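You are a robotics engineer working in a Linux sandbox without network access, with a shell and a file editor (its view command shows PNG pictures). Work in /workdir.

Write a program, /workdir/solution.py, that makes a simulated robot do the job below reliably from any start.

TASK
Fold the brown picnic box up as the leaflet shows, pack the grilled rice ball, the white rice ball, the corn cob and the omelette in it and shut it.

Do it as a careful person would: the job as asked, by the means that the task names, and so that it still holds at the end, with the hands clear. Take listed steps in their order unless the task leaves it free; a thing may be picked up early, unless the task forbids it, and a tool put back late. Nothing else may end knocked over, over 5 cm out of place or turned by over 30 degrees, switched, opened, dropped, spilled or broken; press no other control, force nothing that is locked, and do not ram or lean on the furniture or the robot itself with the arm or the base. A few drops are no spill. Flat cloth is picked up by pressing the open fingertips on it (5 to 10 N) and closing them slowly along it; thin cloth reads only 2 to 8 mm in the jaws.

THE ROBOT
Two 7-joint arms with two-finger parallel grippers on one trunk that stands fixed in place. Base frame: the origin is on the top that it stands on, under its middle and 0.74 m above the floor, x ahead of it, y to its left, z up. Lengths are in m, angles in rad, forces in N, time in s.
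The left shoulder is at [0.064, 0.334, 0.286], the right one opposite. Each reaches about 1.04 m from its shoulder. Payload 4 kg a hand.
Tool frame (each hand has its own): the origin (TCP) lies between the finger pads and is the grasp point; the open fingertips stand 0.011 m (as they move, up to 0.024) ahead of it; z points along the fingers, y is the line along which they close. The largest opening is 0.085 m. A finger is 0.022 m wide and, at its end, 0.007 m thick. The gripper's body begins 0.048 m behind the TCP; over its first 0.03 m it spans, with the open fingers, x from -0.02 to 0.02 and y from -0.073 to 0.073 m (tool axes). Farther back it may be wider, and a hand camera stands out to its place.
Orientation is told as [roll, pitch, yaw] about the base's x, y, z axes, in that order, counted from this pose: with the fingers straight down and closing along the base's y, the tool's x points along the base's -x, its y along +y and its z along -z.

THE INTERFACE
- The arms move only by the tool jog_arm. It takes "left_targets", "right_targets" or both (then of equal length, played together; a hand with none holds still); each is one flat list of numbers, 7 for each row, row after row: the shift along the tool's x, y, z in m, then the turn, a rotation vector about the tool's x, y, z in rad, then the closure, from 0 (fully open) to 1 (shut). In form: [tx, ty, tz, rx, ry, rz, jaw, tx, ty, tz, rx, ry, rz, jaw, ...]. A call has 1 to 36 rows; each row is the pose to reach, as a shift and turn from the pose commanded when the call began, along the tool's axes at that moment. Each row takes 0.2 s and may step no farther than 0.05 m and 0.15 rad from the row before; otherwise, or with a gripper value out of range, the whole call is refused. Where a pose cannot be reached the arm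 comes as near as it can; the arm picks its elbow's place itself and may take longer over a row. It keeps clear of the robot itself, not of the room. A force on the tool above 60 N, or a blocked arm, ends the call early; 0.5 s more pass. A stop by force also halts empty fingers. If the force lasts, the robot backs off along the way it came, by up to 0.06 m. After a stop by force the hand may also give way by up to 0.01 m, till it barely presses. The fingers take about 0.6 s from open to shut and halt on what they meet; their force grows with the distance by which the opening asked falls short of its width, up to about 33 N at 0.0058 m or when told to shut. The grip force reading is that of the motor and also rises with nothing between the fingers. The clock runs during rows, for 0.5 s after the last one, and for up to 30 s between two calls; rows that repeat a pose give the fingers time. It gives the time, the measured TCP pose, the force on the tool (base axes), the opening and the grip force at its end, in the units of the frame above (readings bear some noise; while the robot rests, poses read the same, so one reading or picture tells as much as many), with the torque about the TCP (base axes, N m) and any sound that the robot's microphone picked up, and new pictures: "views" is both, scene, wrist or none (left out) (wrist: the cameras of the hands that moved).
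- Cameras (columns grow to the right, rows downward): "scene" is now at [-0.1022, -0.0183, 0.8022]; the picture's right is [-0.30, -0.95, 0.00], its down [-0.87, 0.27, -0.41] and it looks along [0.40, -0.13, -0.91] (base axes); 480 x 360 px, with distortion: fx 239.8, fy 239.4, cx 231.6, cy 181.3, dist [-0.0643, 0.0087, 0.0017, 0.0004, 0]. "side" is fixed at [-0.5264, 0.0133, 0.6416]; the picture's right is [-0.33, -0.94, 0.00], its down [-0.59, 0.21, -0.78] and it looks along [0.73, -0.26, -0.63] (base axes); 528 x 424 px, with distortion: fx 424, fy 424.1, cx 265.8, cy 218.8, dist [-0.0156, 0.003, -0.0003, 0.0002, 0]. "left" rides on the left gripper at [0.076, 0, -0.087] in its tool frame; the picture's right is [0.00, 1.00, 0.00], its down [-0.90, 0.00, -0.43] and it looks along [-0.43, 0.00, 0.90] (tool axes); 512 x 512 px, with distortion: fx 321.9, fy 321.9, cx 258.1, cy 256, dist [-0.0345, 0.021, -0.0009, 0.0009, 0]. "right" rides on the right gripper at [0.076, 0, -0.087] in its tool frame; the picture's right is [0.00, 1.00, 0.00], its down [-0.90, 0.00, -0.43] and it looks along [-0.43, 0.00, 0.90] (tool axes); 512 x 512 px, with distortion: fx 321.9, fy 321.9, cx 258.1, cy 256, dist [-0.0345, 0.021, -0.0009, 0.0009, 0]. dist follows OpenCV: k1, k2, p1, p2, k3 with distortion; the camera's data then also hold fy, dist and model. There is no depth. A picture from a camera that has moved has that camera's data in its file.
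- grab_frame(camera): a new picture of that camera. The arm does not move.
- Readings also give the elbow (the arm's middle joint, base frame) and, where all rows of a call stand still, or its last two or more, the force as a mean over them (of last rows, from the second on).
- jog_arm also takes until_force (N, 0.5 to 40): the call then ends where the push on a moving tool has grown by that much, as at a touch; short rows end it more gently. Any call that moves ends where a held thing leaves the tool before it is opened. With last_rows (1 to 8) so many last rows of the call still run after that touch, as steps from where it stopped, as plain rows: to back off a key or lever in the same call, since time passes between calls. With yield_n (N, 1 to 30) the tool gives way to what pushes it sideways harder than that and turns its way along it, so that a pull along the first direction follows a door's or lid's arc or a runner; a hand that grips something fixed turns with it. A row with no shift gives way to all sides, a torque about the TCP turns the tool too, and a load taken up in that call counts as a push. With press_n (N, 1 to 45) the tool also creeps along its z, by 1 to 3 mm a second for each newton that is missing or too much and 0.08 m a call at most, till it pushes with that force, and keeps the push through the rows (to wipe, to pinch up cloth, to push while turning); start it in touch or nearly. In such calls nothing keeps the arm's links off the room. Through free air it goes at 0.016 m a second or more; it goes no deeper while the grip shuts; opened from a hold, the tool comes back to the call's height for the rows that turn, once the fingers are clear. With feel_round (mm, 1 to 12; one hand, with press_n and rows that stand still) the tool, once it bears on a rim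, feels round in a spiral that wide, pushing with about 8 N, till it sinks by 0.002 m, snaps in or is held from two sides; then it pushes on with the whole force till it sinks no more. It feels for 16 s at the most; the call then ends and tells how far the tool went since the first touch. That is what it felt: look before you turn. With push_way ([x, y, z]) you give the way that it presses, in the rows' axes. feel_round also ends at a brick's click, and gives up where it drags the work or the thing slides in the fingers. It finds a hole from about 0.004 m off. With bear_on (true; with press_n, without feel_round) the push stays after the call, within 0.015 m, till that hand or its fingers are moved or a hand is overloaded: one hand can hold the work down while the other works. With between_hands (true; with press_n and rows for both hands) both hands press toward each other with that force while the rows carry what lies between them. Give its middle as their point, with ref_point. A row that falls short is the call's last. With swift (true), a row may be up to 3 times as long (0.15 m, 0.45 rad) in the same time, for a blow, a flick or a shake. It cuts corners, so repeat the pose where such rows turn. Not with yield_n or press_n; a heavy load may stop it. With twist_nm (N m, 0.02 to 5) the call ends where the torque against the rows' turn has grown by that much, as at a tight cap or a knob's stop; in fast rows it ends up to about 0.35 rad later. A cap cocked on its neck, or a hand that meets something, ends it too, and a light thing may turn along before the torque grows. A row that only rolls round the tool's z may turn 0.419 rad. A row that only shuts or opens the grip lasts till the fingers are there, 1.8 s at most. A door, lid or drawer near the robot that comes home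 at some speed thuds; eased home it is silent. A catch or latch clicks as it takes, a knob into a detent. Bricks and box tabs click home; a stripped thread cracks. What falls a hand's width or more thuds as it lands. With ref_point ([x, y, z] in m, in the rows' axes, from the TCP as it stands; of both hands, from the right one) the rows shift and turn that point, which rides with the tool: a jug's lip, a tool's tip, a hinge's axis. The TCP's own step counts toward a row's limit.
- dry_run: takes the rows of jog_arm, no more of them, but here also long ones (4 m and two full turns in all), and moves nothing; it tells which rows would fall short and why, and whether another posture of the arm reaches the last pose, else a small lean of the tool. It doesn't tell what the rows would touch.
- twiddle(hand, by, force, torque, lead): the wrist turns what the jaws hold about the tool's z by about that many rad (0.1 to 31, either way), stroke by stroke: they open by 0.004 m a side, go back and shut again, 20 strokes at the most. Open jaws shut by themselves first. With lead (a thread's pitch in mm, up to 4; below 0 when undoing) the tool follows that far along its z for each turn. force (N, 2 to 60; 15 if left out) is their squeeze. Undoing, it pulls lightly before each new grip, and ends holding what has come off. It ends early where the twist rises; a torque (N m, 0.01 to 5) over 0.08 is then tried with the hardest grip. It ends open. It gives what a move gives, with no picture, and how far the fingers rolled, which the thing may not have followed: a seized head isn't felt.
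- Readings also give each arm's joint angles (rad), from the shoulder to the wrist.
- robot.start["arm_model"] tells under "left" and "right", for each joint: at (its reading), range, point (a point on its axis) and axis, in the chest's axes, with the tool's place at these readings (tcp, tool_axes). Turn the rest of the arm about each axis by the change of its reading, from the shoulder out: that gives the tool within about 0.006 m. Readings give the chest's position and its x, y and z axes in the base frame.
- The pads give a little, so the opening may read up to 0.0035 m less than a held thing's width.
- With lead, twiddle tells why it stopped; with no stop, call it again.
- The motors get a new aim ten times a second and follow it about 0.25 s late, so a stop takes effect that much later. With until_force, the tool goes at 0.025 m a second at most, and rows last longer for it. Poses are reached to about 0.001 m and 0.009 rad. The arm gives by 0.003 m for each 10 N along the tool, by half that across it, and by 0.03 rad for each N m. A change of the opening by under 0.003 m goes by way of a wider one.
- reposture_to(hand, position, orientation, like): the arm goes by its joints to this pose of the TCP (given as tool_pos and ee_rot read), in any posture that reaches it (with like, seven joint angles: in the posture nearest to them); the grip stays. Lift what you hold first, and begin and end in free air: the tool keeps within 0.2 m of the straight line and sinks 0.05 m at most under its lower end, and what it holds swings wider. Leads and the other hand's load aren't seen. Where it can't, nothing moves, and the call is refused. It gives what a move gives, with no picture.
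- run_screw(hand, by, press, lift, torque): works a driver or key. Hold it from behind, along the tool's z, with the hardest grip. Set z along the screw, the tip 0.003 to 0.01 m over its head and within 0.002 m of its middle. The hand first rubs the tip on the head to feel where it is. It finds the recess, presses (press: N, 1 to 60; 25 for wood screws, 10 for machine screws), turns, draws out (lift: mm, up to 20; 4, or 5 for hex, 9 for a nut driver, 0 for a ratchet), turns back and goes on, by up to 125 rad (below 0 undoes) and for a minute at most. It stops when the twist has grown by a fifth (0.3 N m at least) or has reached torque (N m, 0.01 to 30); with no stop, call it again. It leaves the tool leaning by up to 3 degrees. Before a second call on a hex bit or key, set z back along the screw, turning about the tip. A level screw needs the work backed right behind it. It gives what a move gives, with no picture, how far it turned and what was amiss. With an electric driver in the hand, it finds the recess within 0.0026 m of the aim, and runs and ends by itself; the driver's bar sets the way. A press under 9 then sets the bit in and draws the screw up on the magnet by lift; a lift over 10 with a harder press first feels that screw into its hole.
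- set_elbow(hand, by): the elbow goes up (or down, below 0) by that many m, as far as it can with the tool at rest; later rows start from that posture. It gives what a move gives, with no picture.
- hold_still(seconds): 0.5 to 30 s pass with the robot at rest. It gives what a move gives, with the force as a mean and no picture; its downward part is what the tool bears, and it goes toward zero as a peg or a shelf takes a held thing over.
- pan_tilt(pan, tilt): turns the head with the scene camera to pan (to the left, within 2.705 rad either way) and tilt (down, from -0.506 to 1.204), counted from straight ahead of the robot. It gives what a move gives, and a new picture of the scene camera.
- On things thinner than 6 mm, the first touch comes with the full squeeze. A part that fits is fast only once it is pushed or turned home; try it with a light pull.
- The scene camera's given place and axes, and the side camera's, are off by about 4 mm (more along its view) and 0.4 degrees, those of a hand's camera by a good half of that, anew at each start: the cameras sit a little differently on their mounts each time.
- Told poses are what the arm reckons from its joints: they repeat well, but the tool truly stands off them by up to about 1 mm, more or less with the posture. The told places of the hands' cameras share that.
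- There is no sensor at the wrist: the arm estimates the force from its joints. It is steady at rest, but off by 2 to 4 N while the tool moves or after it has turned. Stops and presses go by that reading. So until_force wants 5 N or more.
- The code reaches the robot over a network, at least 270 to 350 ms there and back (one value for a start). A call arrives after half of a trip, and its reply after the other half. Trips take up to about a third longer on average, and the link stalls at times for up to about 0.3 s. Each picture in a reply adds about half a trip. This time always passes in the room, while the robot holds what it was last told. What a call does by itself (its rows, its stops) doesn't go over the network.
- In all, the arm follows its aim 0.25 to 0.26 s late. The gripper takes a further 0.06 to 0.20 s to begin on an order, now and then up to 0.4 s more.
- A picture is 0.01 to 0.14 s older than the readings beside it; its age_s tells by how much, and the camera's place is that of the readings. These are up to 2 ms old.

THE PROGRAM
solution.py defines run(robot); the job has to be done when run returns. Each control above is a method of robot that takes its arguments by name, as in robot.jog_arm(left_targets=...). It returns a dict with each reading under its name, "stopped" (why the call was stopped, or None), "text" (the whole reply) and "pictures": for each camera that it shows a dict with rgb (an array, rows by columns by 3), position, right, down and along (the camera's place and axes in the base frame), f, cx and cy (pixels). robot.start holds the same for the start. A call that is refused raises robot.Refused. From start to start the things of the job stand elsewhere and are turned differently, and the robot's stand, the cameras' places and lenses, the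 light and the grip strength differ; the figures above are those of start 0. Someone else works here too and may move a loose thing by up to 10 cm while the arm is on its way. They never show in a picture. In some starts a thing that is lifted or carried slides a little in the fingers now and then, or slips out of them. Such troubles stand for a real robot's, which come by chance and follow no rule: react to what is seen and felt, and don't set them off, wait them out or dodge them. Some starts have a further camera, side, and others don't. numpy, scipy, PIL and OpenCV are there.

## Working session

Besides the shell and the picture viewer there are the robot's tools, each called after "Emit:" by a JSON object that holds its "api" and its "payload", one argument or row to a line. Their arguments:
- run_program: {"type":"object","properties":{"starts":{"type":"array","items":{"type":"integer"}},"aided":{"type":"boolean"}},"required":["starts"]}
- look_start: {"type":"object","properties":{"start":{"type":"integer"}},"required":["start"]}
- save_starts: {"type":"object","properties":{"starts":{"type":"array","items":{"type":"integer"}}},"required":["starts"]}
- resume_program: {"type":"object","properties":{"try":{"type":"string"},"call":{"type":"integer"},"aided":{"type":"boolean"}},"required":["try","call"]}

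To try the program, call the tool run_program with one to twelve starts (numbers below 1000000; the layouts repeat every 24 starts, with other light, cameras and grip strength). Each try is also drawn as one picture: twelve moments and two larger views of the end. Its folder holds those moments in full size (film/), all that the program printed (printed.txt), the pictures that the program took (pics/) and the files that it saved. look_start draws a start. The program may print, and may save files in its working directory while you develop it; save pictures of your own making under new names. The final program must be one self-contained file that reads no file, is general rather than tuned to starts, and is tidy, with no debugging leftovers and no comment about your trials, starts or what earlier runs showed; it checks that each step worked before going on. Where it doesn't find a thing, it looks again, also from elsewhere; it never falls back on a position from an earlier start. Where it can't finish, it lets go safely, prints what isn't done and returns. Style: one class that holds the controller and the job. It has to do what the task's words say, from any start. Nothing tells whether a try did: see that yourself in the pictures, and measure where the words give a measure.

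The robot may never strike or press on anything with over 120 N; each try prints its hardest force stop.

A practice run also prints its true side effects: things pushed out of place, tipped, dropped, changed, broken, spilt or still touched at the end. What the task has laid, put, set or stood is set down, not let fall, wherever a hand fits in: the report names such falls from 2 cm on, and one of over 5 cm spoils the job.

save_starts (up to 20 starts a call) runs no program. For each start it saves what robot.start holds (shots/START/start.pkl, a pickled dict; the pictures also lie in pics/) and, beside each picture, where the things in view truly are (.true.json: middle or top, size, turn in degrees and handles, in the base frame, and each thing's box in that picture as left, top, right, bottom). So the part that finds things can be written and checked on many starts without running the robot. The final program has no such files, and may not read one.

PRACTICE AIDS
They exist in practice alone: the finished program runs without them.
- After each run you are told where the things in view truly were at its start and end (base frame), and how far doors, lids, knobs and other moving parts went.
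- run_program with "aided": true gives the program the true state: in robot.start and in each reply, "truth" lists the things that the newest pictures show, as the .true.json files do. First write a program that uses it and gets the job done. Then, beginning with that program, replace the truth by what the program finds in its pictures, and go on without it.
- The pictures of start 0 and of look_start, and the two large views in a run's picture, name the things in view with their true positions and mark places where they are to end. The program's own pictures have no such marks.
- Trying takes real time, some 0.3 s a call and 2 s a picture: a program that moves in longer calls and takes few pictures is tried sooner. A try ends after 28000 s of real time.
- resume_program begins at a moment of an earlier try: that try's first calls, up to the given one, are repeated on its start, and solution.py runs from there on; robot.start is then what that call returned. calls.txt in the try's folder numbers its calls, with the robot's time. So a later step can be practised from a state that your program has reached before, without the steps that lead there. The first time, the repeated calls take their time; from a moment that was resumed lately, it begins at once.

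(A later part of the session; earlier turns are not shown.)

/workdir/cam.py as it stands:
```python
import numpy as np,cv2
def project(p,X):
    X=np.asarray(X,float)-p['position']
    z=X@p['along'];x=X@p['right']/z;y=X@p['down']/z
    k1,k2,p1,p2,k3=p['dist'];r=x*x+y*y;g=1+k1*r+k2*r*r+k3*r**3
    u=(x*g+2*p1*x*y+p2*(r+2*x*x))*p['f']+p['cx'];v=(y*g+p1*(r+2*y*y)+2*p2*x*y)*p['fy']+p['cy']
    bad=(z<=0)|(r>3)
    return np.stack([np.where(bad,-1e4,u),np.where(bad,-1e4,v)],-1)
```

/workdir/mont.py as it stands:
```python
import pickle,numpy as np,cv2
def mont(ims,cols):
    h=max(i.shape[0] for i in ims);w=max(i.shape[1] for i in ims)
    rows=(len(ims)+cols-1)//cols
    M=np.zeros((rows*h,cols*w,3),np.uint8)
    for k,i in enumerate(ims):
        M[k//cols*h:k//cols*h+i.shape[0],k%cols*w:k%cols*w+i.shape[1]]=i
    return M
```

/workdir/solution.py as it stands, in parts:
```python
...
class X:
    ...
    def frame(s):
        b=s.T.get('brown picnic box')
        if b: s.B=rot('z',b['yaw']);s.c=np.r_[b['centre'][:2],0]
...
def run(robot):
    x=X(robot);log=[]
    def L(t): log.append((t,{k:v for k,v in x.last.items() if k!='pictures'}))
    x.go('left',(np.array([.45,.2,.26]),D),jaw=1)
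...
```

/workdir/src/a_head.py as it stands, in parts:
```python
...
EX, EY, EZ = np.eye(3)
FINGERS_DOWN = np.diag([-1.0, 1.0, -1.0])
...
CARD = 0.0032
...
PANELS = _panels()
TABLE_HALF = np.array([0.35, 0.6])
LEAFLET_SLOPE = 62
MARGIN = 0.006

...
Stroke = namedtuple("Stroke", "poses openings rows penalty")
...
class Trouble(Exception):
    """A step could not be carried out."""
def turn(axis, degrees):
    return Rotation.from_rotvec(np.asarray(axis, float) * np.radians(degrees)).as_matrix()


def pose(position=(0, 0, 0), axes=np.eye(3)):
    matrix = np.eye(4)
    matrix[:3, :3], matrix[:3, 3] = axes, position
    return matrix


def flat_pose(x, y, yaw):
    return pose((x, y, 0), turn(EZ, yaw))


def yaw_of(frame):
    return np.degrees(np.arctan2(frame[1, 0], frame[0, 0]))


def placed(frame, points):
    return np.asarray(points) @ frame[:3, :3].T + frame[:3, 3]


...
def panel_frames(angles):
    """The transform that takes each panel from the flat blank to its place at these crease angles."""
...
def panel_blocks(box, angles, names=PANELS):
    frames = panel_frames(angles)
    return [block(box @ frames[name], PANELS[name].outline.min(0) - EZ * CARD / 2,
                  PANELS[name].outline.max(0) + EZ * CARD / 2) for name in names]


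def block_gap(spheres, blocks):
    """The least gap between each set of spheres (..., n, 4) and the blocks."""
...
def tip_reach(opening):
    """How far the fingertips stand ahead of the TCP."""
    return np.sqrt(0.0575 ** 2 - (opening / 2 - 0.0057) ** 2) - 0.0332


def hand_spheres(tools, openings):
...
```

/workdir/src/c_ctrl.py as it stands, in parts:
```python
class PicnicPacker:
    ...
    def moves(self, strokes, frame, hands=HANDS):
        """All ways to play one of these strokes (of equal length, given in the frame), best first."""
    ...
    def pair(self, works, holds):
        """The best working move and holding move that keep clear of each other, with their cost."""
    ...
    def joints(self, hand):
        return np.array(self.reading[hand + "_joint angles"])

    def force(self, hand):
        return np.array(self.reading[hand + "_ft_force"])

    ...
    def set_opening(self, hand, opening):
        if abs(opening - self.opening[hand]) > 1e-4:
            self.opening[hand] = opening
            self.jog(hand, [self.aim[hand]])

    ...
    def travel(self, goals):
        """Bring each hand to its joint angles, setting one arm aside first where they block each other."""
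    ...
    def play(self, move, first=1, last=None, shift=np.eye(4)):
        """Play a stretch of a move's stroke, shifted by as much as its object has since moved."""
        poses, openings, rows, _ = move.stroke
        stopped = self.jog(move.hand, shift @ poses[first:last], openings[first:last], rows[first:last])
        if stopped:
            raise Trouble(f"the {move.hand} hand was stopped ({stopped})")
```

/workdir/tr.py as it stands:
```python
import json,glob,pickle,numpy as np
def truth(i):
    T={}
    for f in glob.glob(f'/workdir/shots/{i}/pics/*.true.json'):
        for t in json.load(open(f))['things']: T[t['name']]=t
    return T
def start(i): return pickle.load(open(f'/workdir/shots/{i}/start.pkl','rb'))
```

```bash
cd /workdir && sed -i 's/LEAFLET_SLOPE = 62/LEAFLET_SLOPE = 60.5/' src/a_head.py && cat > src/b_strokes.py <<'E'
def stroke(keys, penalty=0.0):
    """A stroke from (place of the middle of the fingertips, tool axes, opening, rows) for each pose."""
    return Stroke(np.array([pose(tip - axes[:, 2] * tip_reach(opening), axes) for tip, axes, opening, _ in keys]),
                  np.array([key[2] for key in keys], float), np.array([key[3] for key in keys]), penalty)


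def attitude(out, spin, lean):
    """Fingers down and closing along out, spun about the vertical, then leant about out."""
    return turn(out, lean) @ turn(EZ, np.degrees(np.arctan2(out[1], out[0])) - 90 + spin) @ FINGERS_DOWN


def tip_extent(axes, direction):
    """How far the end of the shut fingers spreads from its middle in this direction."""
    return np.abs(direction @ axes[:, :2]) @ TIP_HALF


def on_face(radius, degrees):
    """Outward distance and height of a point on the outer face of a panel folded by so much."""
    c, s = np.cos(np.radians(degrees)), np.sin(np.radians(degrees))
    return np.array([radius * c + CARD / 2 * s, radius * s + CARD / 2 * (1 - c)])


def edge_lift(length):
    """The way (outward distance, height, rows) of a fingertip that raises a flat panel by its edge.

    The finger presses on the edge and takes it up by friction, then slides down behind the panel.
    """
    way = [(length + .008, HOVER, 1), (length + .008, .005, 1), (length + .006, -.0003, 2)]
    for degrees, press, rows in ((0, .008, 3), (20, .008, 4), (45, .006, 3), (70, .002, 3)):
        way.append((*(on_face(length, degrees) - [press, 0]), rows))
    return way + [(on_face(length, 76)[0], length * .68, 2)]


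def crease_strokes(name, length, peak, places):
    """Strokes that raise a flat panel and fold it over to the peak angle."""
    panel = PANELS[name]
    way = edge_lift(length)
    way += [(*on_face(length * .66, degrees), 3) for degrees in (95, (95 + peak) / 2, peak, peak)]
    way += [(*on_face(length * .8, 100), 3), (length * .3, HOVER, 4)]
    strokes = []
    for place, spin, lean in itertools.product(places, (0, 90, 180, 270), LEANS):
        axes = attitude(panel.out, spin, lean)
        origin = (panel.hinge * [1, 1, 0] + np.abs(np.cross(EZ, panel.out)) * place
                  + panel.out * tip_extent(axes, panel.out) + EZ * tip_extent(axes, EZ))
        strokes.append(stroke([(origin + panel.out * u + EZ * z, axes, 0, rows) for u, z, rows in way],
                              (lean / 50) ** 2 + 4 * abs(place)))
    return strokes


def ear_strokes(name):
    """Strokes that sweep an ear round with one finger and pinch it flat onto its side wall."""
    ear, side = PANELS[name], PANELS[PANELS[name].parent]
    # Outward place of the sweeping finger's pad, place of its near edge past the crease, height, opening, rows.
    way = [(.042, .030, HOVER + .015, 0, 1), (.042, .030, .038, 0, 3), (.000, .034, .038, .02, 4),
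           (-.022, .020, .038, .045, 3), (-.032, .000, .038, .055, 3), (-.028, -.022, .038, .04, 3),
           (-.018, -.033, .038, .023, 3), (-.005, -.038, .038, EAR_PINCH, 3), (-.005, -.038, .038, EAR_PINCH, 3),
           (-.030, -.030, .038, .05, 4), (-.034, -.005, .05, .058, 3), (-.034, .000, HOVER + .015, .058, 3)]
    strokes = []
    for spin, lean, roll in itertools.product((0, 180), LEANS, (0, 14)):
        axes, tilt = attitude(side.out, spin, lean), turn(np.cross(EZ, side.out), roll)
        half_width = TIP_HALF[0] * (1 + abs(np.sin(np.radians(lean)))) / np.cos(np.radians(lean))
        keys = [(side.hinge + tilt @ (side.out * (a + opening / 2) + EZ * z + axes[:, 2] * .014
                                      + ear.out * (abs(ear.hinge[1]) + b + half_width)), tilt @ axes, opening, rows)
                for a, b, z, opening, rows in way]
        strokes.append(stroke(keys, (lean / 45) ** 2 + roll / 60))
    return strokes


def roll_strokes():
    """Strokes that raise the front wall, roll the inner wall over the ears and pinch its tabs home."""
    wall, length, radius = .0545, .054, .036
    way = [(wall + u, z, 0, rows) for u, z, rows in edge_lift(length)]
    for root, outer, opening in ((5, 95, 0), (40, 110, 0), (70, 135, .03), (92, 170, .055)):
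        root = np.radians(root)
        way.append((*(on_face(radius, outer) + wall * np.array([np.cos(root), np.sin(root)])), opening, 4))
    way += [(-.039, .048, .05, 3), (-.032, .036, .032, 3), (-.023, .027, .018, 3), (-.0104, .022, 0, 3),
            (-.0104, .022, 0, 4), (-.0254, .022, .03, 3), (-.0254, HOVER, .03, 4)]
    strokes = []
    for spin, lean in itertools.product((0, 180), LEANS):
        axes = attitude(-EY, spin, lean)
        origin = PANELS["front"].hinge * [1, 1, 0] + EZ * tip_extent(axes, EZ)
        strokes.append(stroke([(origin - EY * (u + TIP_HALF[1] + opening / 2) + EZ * z, axes, opening, rows)
                               for u, z, opening, rows in way], (lean / 45) ** 2))
    return strokes


def leaning_attitudes(tilts, spins):
    """Tool axes with the fingers down or tilted all round, each with its tilt."""
    return [(turn(turn(EZ, bearing)[0], tilt) @ turn(EZ, spin) @ FINGERS_DOWN, tilt) for tilt in tilts
            for bearing in (range(0, 360, 30) if tilt else [0]) for spin in spins]


def press_strokes(spots):
    """Strokes that set the shut fingertips down on the card at one of the spots (x, y, penalty)."""
    return [stroke([(np.array([x, y, z + tip_extent(axes, EZ)]), axes, 0, 3) for z in (HOVER, CARD)],
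                   penalty + (tilt / 65) ** 2)
            for axes, tilt in leaning_attitudes((0, 18, 33, 48), range(0, 360, 45)) for x, y, penalty in spots]


def clear_of_card(strokes, states, gap=0.005):
    """The strokes that touch no raised panel in any of these states of the box."""
    covers = hand_spheres(np.array([s.poses for s in strokes]), np.array([s.openings for s in strokes]))
    raised = [b for angles in states for b in panel_blocks(np.eye(4), angles) if b[0][2, 3] > 2 * CARD]
    return [s for s, room in zip(strokes, block_gap(covers, raised).min(1)) if room > gap]


E
sed -i 's/^MARGIN = 0.006/MARGIN = 0.006\nHOVER = 0.085\nTIP_HALF = np.array([0.011, 0.007])\nLEANS = (0, -14, 14, -27, 27, -40, 40)\nEAR_PINCH = 0.004\nHOLD_FORCE = 28/' src/a_head.py
cat > src/e_job.py <<'E'
    # ---------------------------------------------------------------- folding

    def press_down(self, hand, force):
        """Press the fingertips, which touch the card, down with about this force."""
        for _ in range(4):
            missing = force - self.force(hand)[2]
            if abs(missing) < 0.2 * force:
                return
            self.jog(hand, [pose(-EZ * missing / 3200) @ self.aim[hand]] * 2, rows=2)

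    def let_go(self):
        if self.hold:
            hand, self.hold = self.hold.hand, None
            self.jog(hand, [pose(EZ * height) @ self.aim[hand] for height in (0.012, HOVER + 0.005)], rows=2)

    def fold_plan(self, name, angles):
        """The strokes that fold a panel, those that hold the box meanwhile, and the angles that result."""
        s = -1 if name.startswith("left") else 1
        if name.endswith("side"):
            works = crease_strokes(name, .0514, 148, (0, -.035, .035, -.065, .065))
            spots = [(s * x, y, 3 * abs(y)) for x in (-.055, -.01) for y in (-.11, -.055, 0, .055, .11)]
            passing, result = [{name: 100}, {name: 140}], {name: 74}
        elif name.endswith("ear"):
            works = ear_strokes(name)
            spots = [(s * x, y, 0) for x in (-.035, .01) for y in (-.17, -.115, -.04, .04, .115, .19)]
            passing, result = [{name: 45}, {name: 90}, {name: 135}], {name: 90}
        elif name == "front":
            works = roll_strokes()
            spots = [(x, y, 3 * abs(x)) for x in (-.04, 0, .04) for y in (0.01, .05, .115, .19)]
            result = {"front": 90, "ridge": 90, "inner": 90, "left side": 90, "right side": 90}
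            passing = [{"front": 90, "ridge": 45, "inner": 45}, result]
        elif name.endswith("wing"):
            works = crease_strokes(name, .043, 180, (0, -.028, .028))
            spots = [(s * x, y, 3 * abs(y - .23)) for x in (-.055, -.01) for y in (.115, .16, .22, .275)]
            passing, result = [{name: 100}, {name: 170}], {name: 92}
        else:
            works = crease_strokes(name, .0425, 180, (0, -.04, .04))
            spots = [(x, y, 3 * abs(x)) for x in (-.045, 0, .045) for y in (.15, .19, .225)]
            passing, result = [{name: 100}, {name: 170}], {name: 92}
        holds = clear_of_card(press_strokes(spots), [angles] + [{**angles, **state} for state in passing])
        return works, [holds[i] for i in self.random.permutation(len(holds))], {**angles, **result}

    def fold(self, name):
        works, holds, result = self.fold_plan(name, self.angles)
        best = self.pair(self.moves(works, self.box), self.moves(holds[:1000], self.box))
        if best is None:
            raise Trouble("no pair for " + name)
        cost, work, hold = best
        self.let_go()
        for move in (hold, work):
            self.set_opening(move.hand, move.stroke.openings[0])
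        self.travel({hold.hand: hold.joints[0], work.hand: work.joints[0]})
        planned = self.box
        self.find_box()
        shift = self.box @ np.linalg.inv(planned)
        self.play(hold, shift=shift)
        self.hold = hold
        self.press_down(hold.hand, HOLD_FORCE)
        self.play(work, shift=shift)
        self.angles = result
        return best

E
cat > src/dev.py <<'E'

import pickle, time
np.set_printoptions(precision=3, suppress=True, linewidth=200)
TN = {'front wall': 'front', 'wall top': 'ridge', 'inner wall': 'inner', 'back wall': 'back', 'lid flap': 'flap',
      'left lid wing': 'left wing', 'right lid wing': 'right wing'}
LAY = LAYOUTS_HERE
def true_state(things):
    T = {t['name']: t for t in things}
    ang = {TN.get(n[17:], n[17:]): t['now'] for n, t in T.items() if 'now' in t and n.startswith('brown')}
    b = T.get('brown picnic box')
    if b is None: return None, ang, T
    A, B = [[0, 0]], [b['centre'][:2]]
    for n, t in T.items():
        k = TN.get(n[17:], n[17:])
        if 'pivot' in t and k in PANELS:
            p = PANELS[k].parent; ok = True
            while p != 'floor': ok &= p in ang; p = PANELS[p].parent
            if ok and 'wing' not in k:
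                A.append(placed(panel_frames(ang)[PANELS[k].parent], PANELS[k].hinge)[:2]); B.append(t['pivot'][:2])
    A, B = np.array(A, float), np.array(B); yaw = b['yaw']
    if len(A) > 2:
        a, c = A - A.mean(0), B - B.mean(0)
        yaw = np.degrees(np.arctan2((a[:, 0] * c[:, 1] - a[:, 1] * c[:, 0]).sum(), (a * c).sum()))
    c = B.mean(0) - turn(EZ, yaw)[:2, :2] @ A.mean(0)
    return flat_pose(*c, yaw), ang, T
def short(ang): return ' '.join(f"{''.join(w[0] for w in k.split()) if ' ' in k else k}={v:.0f}" for k, v in sorted(ang.items()) if abs(v) > 1)
def fp(b): return f"({b[0,3]*1000:.1f},{b[1,3]*1000:.1f},{yaw_of(b):.1f})"
class Dev(PicnicPacker):
    def layout(self, i):
        L = LAY[i % 24]
        self.table, self.leaflet, self.board, self.box = (flat_pose(*L[k]) for k in ('table', 'leaflet', 'board', 'box'))
    def truth(self, cams=('scene', 'left', 'right'), say=None):
        th = []
        for c in cams: th += self.robot.grab_frame(camera=c)['truth']
        box, ang, self.T = true_state(th)
        if box is not None: self.box = box
        self.angles.update(ang)
        if say: print(say, 't', self.reading['clock'], fp(self.box), 'tilt', self.T.get('brown picnic box', {}).get('tilt'), short(ang))
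    def find_box(self): self.truth(('scene',))
    def describe(self, m):
        R = self.box[:3, :3].T @ m.stroke.poses[1][:3, :3]
        return f"{m.hand[0]} at {placed(np.linalg.inv(self.box), m.stroke.poses[1][:3,3])[:2]} z{R[:,2].round(2)} x{R[:,0].round(1)}"
    def extra(self):
        s = {l[:150] for l in self.sounds.replace('clock:', '\nclock:').split('\n') if l and not l.startswith(('clock', 'left_', 'right_', 'chest', 'head', 'left joints', 'right joints'))}
        self.sounds = ''
        if s: print('   >', s)
E
cat > lay.py <<'E'
from tr import *
O={3:(0,0,0),7:(0,0,0),10:(0,0,0),11:(0,0,0),16:(0,0,0),0:(.15,.35,-45),2:(.15,.35,-45),8:(.15,.35,-45),6:(.25,.35,180),17:(0,.3,0),14:(0,.3,0),9:(.25,.05,-135)}
for i in (1,12,19,22,15,20,23):O[i]=(.15,.45,-45)
for i in (4,5,13,18,21):O[i]=(.15,.6,-45)
L={}
for i in range(24):
    T=truth(i)
    if i<16:T={**truth(i+24),**T}
    x,y,a=O[i];r=np.radians(a);R=np.array([[np.cos(r),np.sin(r)],[-np.sin(r),np.cos(r)]])
    d={'table':(*(R@(np.array([.255,.21])-[x,y])).round(4).tolist(),-a)}
    for k,n in(('box','brown picnic box'),('board','pale serving board')):d[k]=(*T[n]['centre'][:2],T[n]['yaw'])
    l=T.get('leaflet') or {'centre':(R@(np.array([.45,.22])-[x,y])).tolist(),'yaw':-90-a};r=np.radians(l['yaw'])
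    d['leaflet']=(round(float(l['centre'][0]+.095*np.sin(r)),4),round(float(l['centre'][1]-.095*np.cos(r)),4),l['yaw'])
    L[i]=d
open('lay.txt','w').write(repr(L))
from mont import *
from cam import *
ims=[]
for i in (4,5,13,18,21,15,20,23):
    p=start(i)['pictures']['scene'];im=p['rgb'][:,:,::-1].copy();x,y,a=L[i]['table'];r=np.radians(a);R=np.array([[np.cos(r),np.sin(r),0],[-np.sin(r),np.cos(r),0]])
    C=np.array([[-.35,-.6],[.35,-.6],[.35,.6],[-.35,.6],[-.35,-.6]])@R+[x,y,0]
    for A,B in zip(C,C[1:]):
        for u in project(p,np.linspace(A,B,30)):cv2.circle(im,(int(u[0]),int(u[1])),1,(0,0,255),-1)
    ims.append(im[:,:360])
cv2.imwrite('v/a.png',mont(ims,4))
E
python3 lay.py
cat > mk <<'E'
#!/bin/bash
# ./mk [experiment file] : build solution.py (with dev helpers if an experiment is given) and lib.py
cd /workdir
cat src/a_head.py src/b_*.py src/c_*.py $(ls src/d_*.py 2>/dev/null) src/e_job.py > core.py
python3 -c "
open('lib.py','w').write(open('core.py').read()+open('src/dev.py').read().replace('LAYOUTS_HERE',open('lay.txt').read()))"
if [ -n "$1" ]; then cat lib.py $1 > solution.py; else cp core.py solution.py; fi
E
chmod +x mk; ./mk
cat > t1.py <<'E'
from lib import *
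from tr import start
import sys
class Fake: 
    def __init__(s,i): s.start=start(i)
STEPS=['right side','left side','right front ear','left front ear','right back ear','left back ear','front','right wing','left wing','flap']
if __name__=='__main__':
  d=Dev(Fake(0));ang={};PL=[]
  for n in STEPS:
    w,h,ang=d.fold_plan(n,ang);PL.append((w,h))
  print([(len(w),len(h)) for w,h in PL])
  for i in range(24):
    d=Dev(Fake(i));d.layout(i);t=time.time();out=[]
    for w,h in PL:
        W=d.moves(w,d.box);b=W and d.pair(W,d.moves(h[:400],d.box))
        out.append(f'{b[1].hand[0]}{b[0]:.1f}' if b else ' -- ' if W else ' xx ')
    print(i,*out,round(time.time()-t,1))
E
python3 t1.py
```

```text
[(140, 2521), (140, 1619), (28, 2376), (28, 2168), (28, 2036), (28, 1847), (14, 1393), (84, 1701), (84, 988), (84, 1111)]
0 l1.1 r1.5 r0.9 r1.1 l0.3 l0.9  xx   xx  l1.0  xx  1.2
1 l0.6 r1.1 l0.2 r0.8 l0.9 l1.1 r0.4  xx  r1.0 l1.0 1.9
2 r0.6 l0.5 l0.4  xx  l0.5 l1.0 r0.9 l1.1  xx  r1.1 1.6
3 r0.7 r0.7 l1.1  xx   xx  r1.5  xx  l1.6  --   --  0.9
4 l0.5 r0.6 r0.1 r0.4 l0.2  xx  r0.4 r1.3 l0.8 l1.3 2.0
5 l0.2 r0.3 r0.3 r0.2 l0.2 r1.0 r0.3 l1.3  xx  l1.0 1.5
6 r0.4 l0.4  xx  r0.3  xx  l0.5 l1.1 l0.5 l0.8 l0.5 1.8
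7 r0.6 r0.8 r1.6  xx   xx  l1.3  xx  l1.8  --   --  1.0
8 l0.8 r1.5 r0.5 r1.1 l0.3 l0.7 r0.5  xx  l1.0  xx  1.4
9 l0.8 r0.6  xx  r0.3 l0.4  xx   xx  l1.1 r2.1 r1.3 1.3
10 r0.7 r0.7 l0.9  xx  r1.4 r1.2  xx  l2.3  --   --  1.1
11 l0.8 r0.5 l0.3  xx  r0.4 r1.1 r1.1 r1.8  xx  l1.0 1.6
12 l0.6 r0.9 r0.2 r0.7 l0.2 l1.2  xx  r1.2 l0.7  xx  1.9
13 l0.5 r0.5 r0.2 r0.2 l0.1  xx  r0.5 l0.9 l1.5 l0.8 1.7
14 r0.6 l0.7  xx  l0.6 r0.9  xx   xx  l1.2 r1.7 l1.9 0.8
15 r0.7 r0.8 l0.2 r0.6 l0.2  xx  r0.3 r1.2 l0.6  xx  1.3
16  xx  r0.5 l0.5  xx  r0.5 r1.0 r0.7 r1.2  xx  l0.9 1.0
17 r0.6 l0.5 l1.3 l0.9 r0.7  xx   xx  r1.0 r1.9 l2.1 1.1
18 l0.5 r0.5 r0.2 r0.2 l0.2  xx  r0.3 l0.9 r1.9 l0.9 2.2
19 l1.0 r0.8 l0.2 r0.7 l0.2  xx  r0.4 l0.9 l0.7 l0.9 1.2
20 r1.2 r1.1 r0.2 r0.9 l0.6 l1.0  xx  r1.8 l1.0  xx  1.0
21 l0.4 r0.6 r0.3 r0.4 l0.2  xx   xx  l0.9 l1.0 l1.2 1.2
22 l1.2 r1.1 r0.4 r0.9 l0.2  xx   xx  l1.2 l0.6  xx  1.3
23 l0.5 r0.8 l0.2 r0.6 l0.2  xx  r0.4 l0.9 l0.6 l1.0 1.9
```

View /workdir/v/a.png

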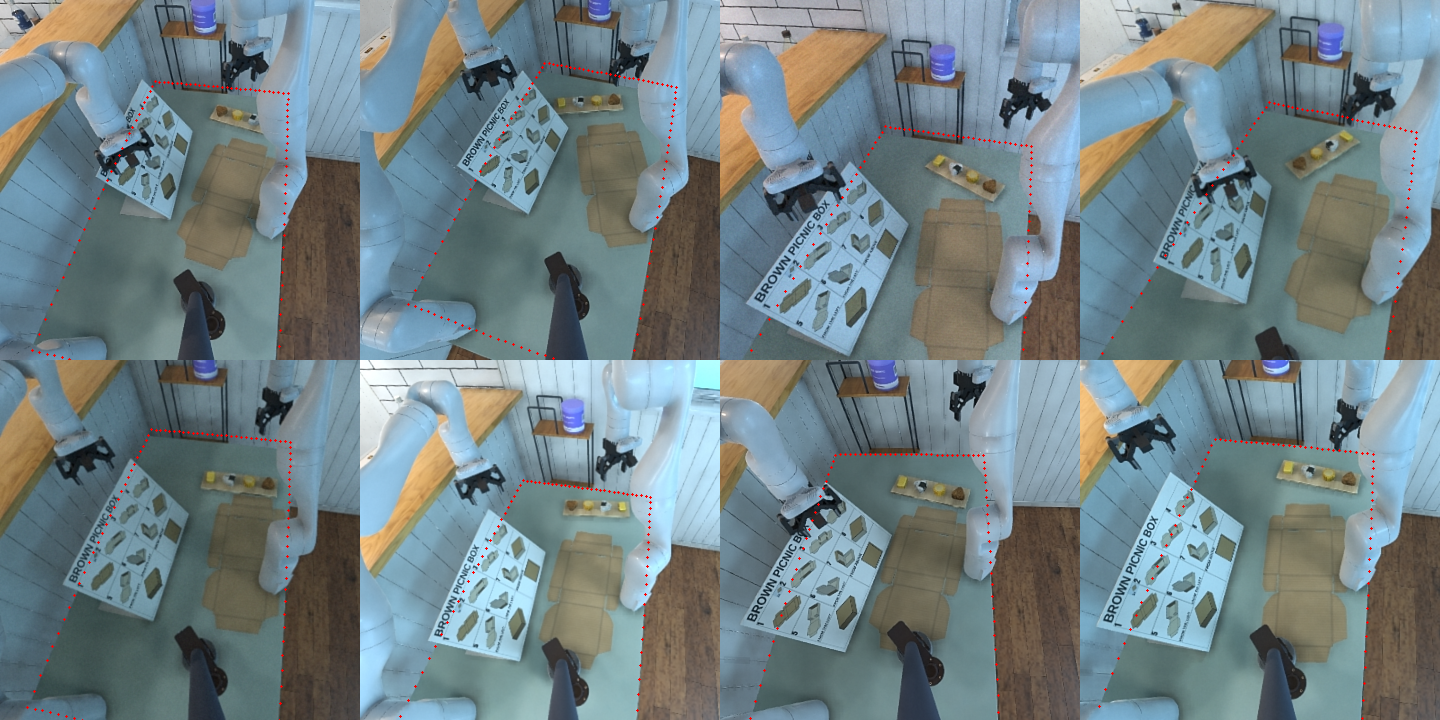

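```bash
cd /workdir && ls && cat mk && wc -l src/* && cat src/a_head.py
```

```text
an.py
cam.py
core.py
e1.py
e2.py
e3.py
e4.py
lay.py
lay.txt
lib.py
mk
mont.py
pics
room.py
runs
sh.py
shots
solution.py
src
start0
t1.py
tr.py
v
xlib.py
#!/bin/bash
# ./mk [experiment file] : build solution.py (with dev helpers if an experiment is given) and lib.py
cd /workdir
cat src/a_head.py src/b_*.py src/c_*.py $(ls src/d_*.py 2>/dev/null) src/e_job.py > core.py
python3 -c "
open('lib.py','w').write(open('core.py').read()+open('src/dev.py').read().replace('LAYOUTS_HERE',open('lay.txt').read()))"
if [ -n "$1" ]; then cat lib.py $1 > solution.py; else cp core.py solution.py; fi
  189 src/a_head.py
  106 src/b_strokes.py
  341 src/c_ctrl.py
   46 src/dev.py
   62 src/e_job.py
  744 total
"""Fold a flat card blank into a picnic box, pack four foods in it and shut it.

One hand holds the box down while the other works a crease. Card springs back, so each crease is
folded well past square. Every stroke is planned against a model of the robot and its surroundings,
the box is shifted when a stroke is out of reach, and each result is measured in the cameras.

Box frame: origin on the table under the middle of the floor, x to the right side, y to the lid.
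"""
import itertools
from collections import namedtuple

import cv2
import numpy as np
from scipy import ndimage, optimize
from scipy.spatial.transform import Rotation

HANDS = ("left", "right")
OTHER = {"left": "right", "right": "left"}
EX, EY, EZ = np.eye(3)
FINGERS_DOWN = np.diag([-1.0, 1.0, -1.0])
MAX_OPENING = 0.085

# Spheres (x, y, z, radius; tool frame) that cover a hand. The first four are the finger pads.
FINGER_SHUT = np.array([[0, .003, .013, .012], [0, .006, -.008, .015], [0, .018, -.034, .022], [0, .038, -.063, .027]])
FINGER_OPEN = np.array([[0, .046, .000, .012], [0, .049, -.021, .015], [0, .055, -.047, .022], [0, .050, -.080, .027]])
HAND_BODY = np.array([[0, 0, -.075, .033], [0, 0, -.12, .042], [0, 0, -.16, .042], [0, 0, -.205, .042],
                      [0, 0, -.255, .05], [.079, 0, -.1, .028], [-.04, 0, -.102, .028],
                      [.066, .025, -.155, .027], [.066, -.025, -.155, .027]])
PADS = 4
# Spheres (fraction of the link, radius) along the upper arm and the forearm.
UPPER_ARM = np.array([[.2, .062], [.36, .052], [.52, .052], [.68, .052], [.84, .06], [1, .068]])
FOREARM = np.array([[.2, .06], [.4, .05], [.6, .045], [.8, .05], [1, .056]])
JOINT_LEVER = np.array([.6, .7, .45, .5, .3, .33, .12])

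# Panels of the blank: parent, a point of the crease, the way out from it, and the flat outline (mm).
CARD = 0.0032
Panel = namedtuple("Panel", "parent hinge out outline")


def _panels():
    def whole(half):
        return half + [(-x, y) for x, y in half[::-1]]

    table = {
        "floor": (None, (0, 0), (1, 0), whole([(86.6, -86.6), (86.6, 86.6)])),
        "front": ("floor", (0, -86.6), (0, -1), whole([(87, -137.7), (87, -86.6)])),
        "ridge": ("front", (0, -137.7), (0, -1), whole([(84, -144.5), (84, -137.7)])),
        "inner": ("ridge", (0, -144.5), (0, -1), whole([(82, -195), (84, -144.5)])),
        "back": ("floor", (0, 86.6), (0, 1), whole([(87, 86.6), (87, 137.5)])),
        "lid": ("back", (0, 137.5), (0, 1), whole([(82, 137.5), (82, 300.5)])),
        "flap": ("lid", (0, 300.5), (0, 1), whole([(78, 300.5), (67, 343)])),
    }
    for name, s in (("right", 1), ("left", -1)):
        for part, parent, hinge, out, outline in (
                ("side", "floor", (86.6, 0), (1, 0), [(86.6, -83.3), (138, -83.3), (138, 83.3), (86.6, 83.3)]),
                ("front ear", name + " side", (113, -83.3), (0, -1),
                 [(90, -143), (126, -143), (136.5, -120), (136.5, -83.3), (90, -83.3)]),
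                ("back ear", name + " side", (113, 83.3), (0, 1),
                 [(90, 83.3), (136.5, 83.3), (136.5, 120), (126, 141.5), (90, 141.5)]),
                ("wing", "lid", (82, 233), (1, 0),
                 [(82, 142), (96, 146), (112, 164), (125, 190), (125, 277), (82, 294)])):
            table[f"{name} {part}"] = (parent, (s * hinge[0], hinge[1]), (s * out[0], out[1]),
                                       [(s * x, y) for x, y in outline][::s])
    return {name: Panel(parent, np.array([hinge[0] / 1000, hinge[1] / 1000, CARD / 2]), np.array([*out, 0.0]),
                        np.array([[x / 1000, y / 1000, CARD / 2] for x, y in outline]))
            for name, (parent, hinge, out, outline) in table.items()}


PANELS = _panels()
TABLE_HALF = np.array([0.35, 0.6])
LEAFLET_SLOPE = 60.5
MARGIN = 0.006
HOVER = 0.085
TIP_HALF = np.array([0.011, 0.007])
LEANS = (0, -14, 14, -27, 27, -40, 40)
EAR_PINCH = 0.004
HOLD_FORCE = 28

# A stroke is a chain of tool poses with the opening at each and the rows that each leg takes at least.
Stroke = namedtuple("Stroke", "poses openings rows penalty")
# A move is a stroke given to a hand, with the joint angles and covering spheres at each pose.
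Move = namedtuple("Move", "hand stroke joints spheres cost")


class Trouble(Exception):
    """A step could not be carried out."""


def turn(axis, degrees):
    return Rotation.from_rotvec(np.asarray(axis, float) * np.radians(degrees)).as_matrix()


def pose(position=(0, 0, 0), axes=np.eye(3)):
    matrix = np.eye(4)
    matrix[:3, :3], matrix[:3, 3] = axes, position
    return matrix


def flat_pose(x, y, yaw):
    return pose((x, y, 0), turn(EZ, yaw))


def yaw_of(frame):
    return np.degrees(np.arctan2(frame[1, 0], frame[0, 0]))


def placed(frame, points):
    return np.asarray(points) @ frame[:3, :3].T + frame[:3, 3]


def unit(vectors):
    return vectors / np.maximum(np.linalg.norm(vectors, axis=-1, keepdims=True), 1e-9)


def wrapped(angles):
    return (angles + np.pi) % (2 * np.pi) - np.pi


def panel_frames(angles):
    """The transform that takes each panel from the flat blank to its place at these crease angles."""
    frames = {"floor": np.eye(4)}
    for name, panel in PANELS.items():
        if panel.parent:
            axes = turn(np.cross(panel.out, EZ), angles.get(name, 0))
            frames[name] = frames[panel.parent] @ pose(panel.hinge - axes @ panel.hinge, axes)
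    return frames


def block(frame, low, high):
    """An obstacle that fills the span between two corners of a frame."""
    low, high = np.asarray(low, float), np.asarray(high, float)
    return frame @ pose((low + high) / 2), (high - low) / 2


def panel_blocks(box, angles, names=PANELS):
    frames = panel_frames(angles)
    return [block(box @ frames[name], PANELS[name].outline.min(0) - EZ * CARD / 2,
                  PANELS[name].outline.max(0) + EZ * CARD / 2) for name in names]


def block_gap(spheres, blocks):
    """The least gap between each set of spheres (..., n, 4) and the blocks."""
    flat = spheres.reshape(-1, 4).astype(np.float32).T
    least = np.full(flat.shape[1], 9, np.float32)
    for frame, half in blocks:
        axes = frame[:3, :3].T
        local = axes.astype(np.float32) @ flat[:3] - (axes @ frame[:3, 3]).astype(np.float32)[:, None]
        beyond = np.maximum(np.abs(local) - half.astype(np.float32)[:, None], 0)
        least = np.minimum(least, (beyond * beyond).sum(0))
    return (np.sqrt(least) - flat[3]).reshape(spheres.shape[:-1]).min(-1)


def sphere_gap(spheres, others):
    """The least gap between each set of spheres (..., n, 4) and all the other spheres."""
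    a, b = spheres.reshape(-1, 4).astype(np.float32), others.reshape(-1, 4).astype(np.float32)
    squared = (a[:, :3] ** 2).sum(1)[:, None] + (b[:, :3] ** 2).sum(1) - 2 * a[:, :3] @ b[:, :3].T
    gaps = (np.sqrt(np.maximum(squared, 0)) - b[:, 3]).min(1) - a[:, 3]
    return gaps.reshape(spheres.shape[:-1]).min(-1)


def crowding(gap):
    """What it costs to pass an obstacle at this gap."""
    return 30 * np.maximum(0.03 - gap, 0)


def tip_reach(opening):
    """How far the fingertips stand ahead of the TCP."""
    return np.sqrt(0.0575 ** 2 - (opening / 2 - 0.0057) ** 2) - 0.0332


def hand_spheres(tools, openings):
    share = np.broadcast_to(openings, tools.shape[:-2])[..., None, None] / MAX_OPENING
    finger = FINGER_SHUT + share * (FINGER_OPEN - FINGER_SHUT)
    fingers = np.repeat(finger, 2, axis=-2)
    fingers[..., 1::2, 1] *= -1
    local = np.concatenate([fingers, np.broadcast_to(HAND_BODY, tools.shape[:-2] + HAND_BODY.shape)], -2)
    local[..., :3] = local[..., :3] @ np.swapaxes(tools[..., :3, :3], -1, -2) + tools[..., None, :3, 3]
    return local


def link_spheres(points):
    """Spheres along the upper arm and the forearm, from the joint points (n, 7, 3)."""
    parts = []
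    for first, last, cover in ((1, 3, UPPER_ARM), (3, 5, FOREARM)):
        middles = points[:, None, first] + cover[:, :1] * (points[:, None, last] - points[:, None, first])
        parts.append(np.concatenate([middles, np.broadcast_to(cover[:, 1:], middles.shape[:2] + (1,))], -1))
    return np.concatenate(parts, 1)
```

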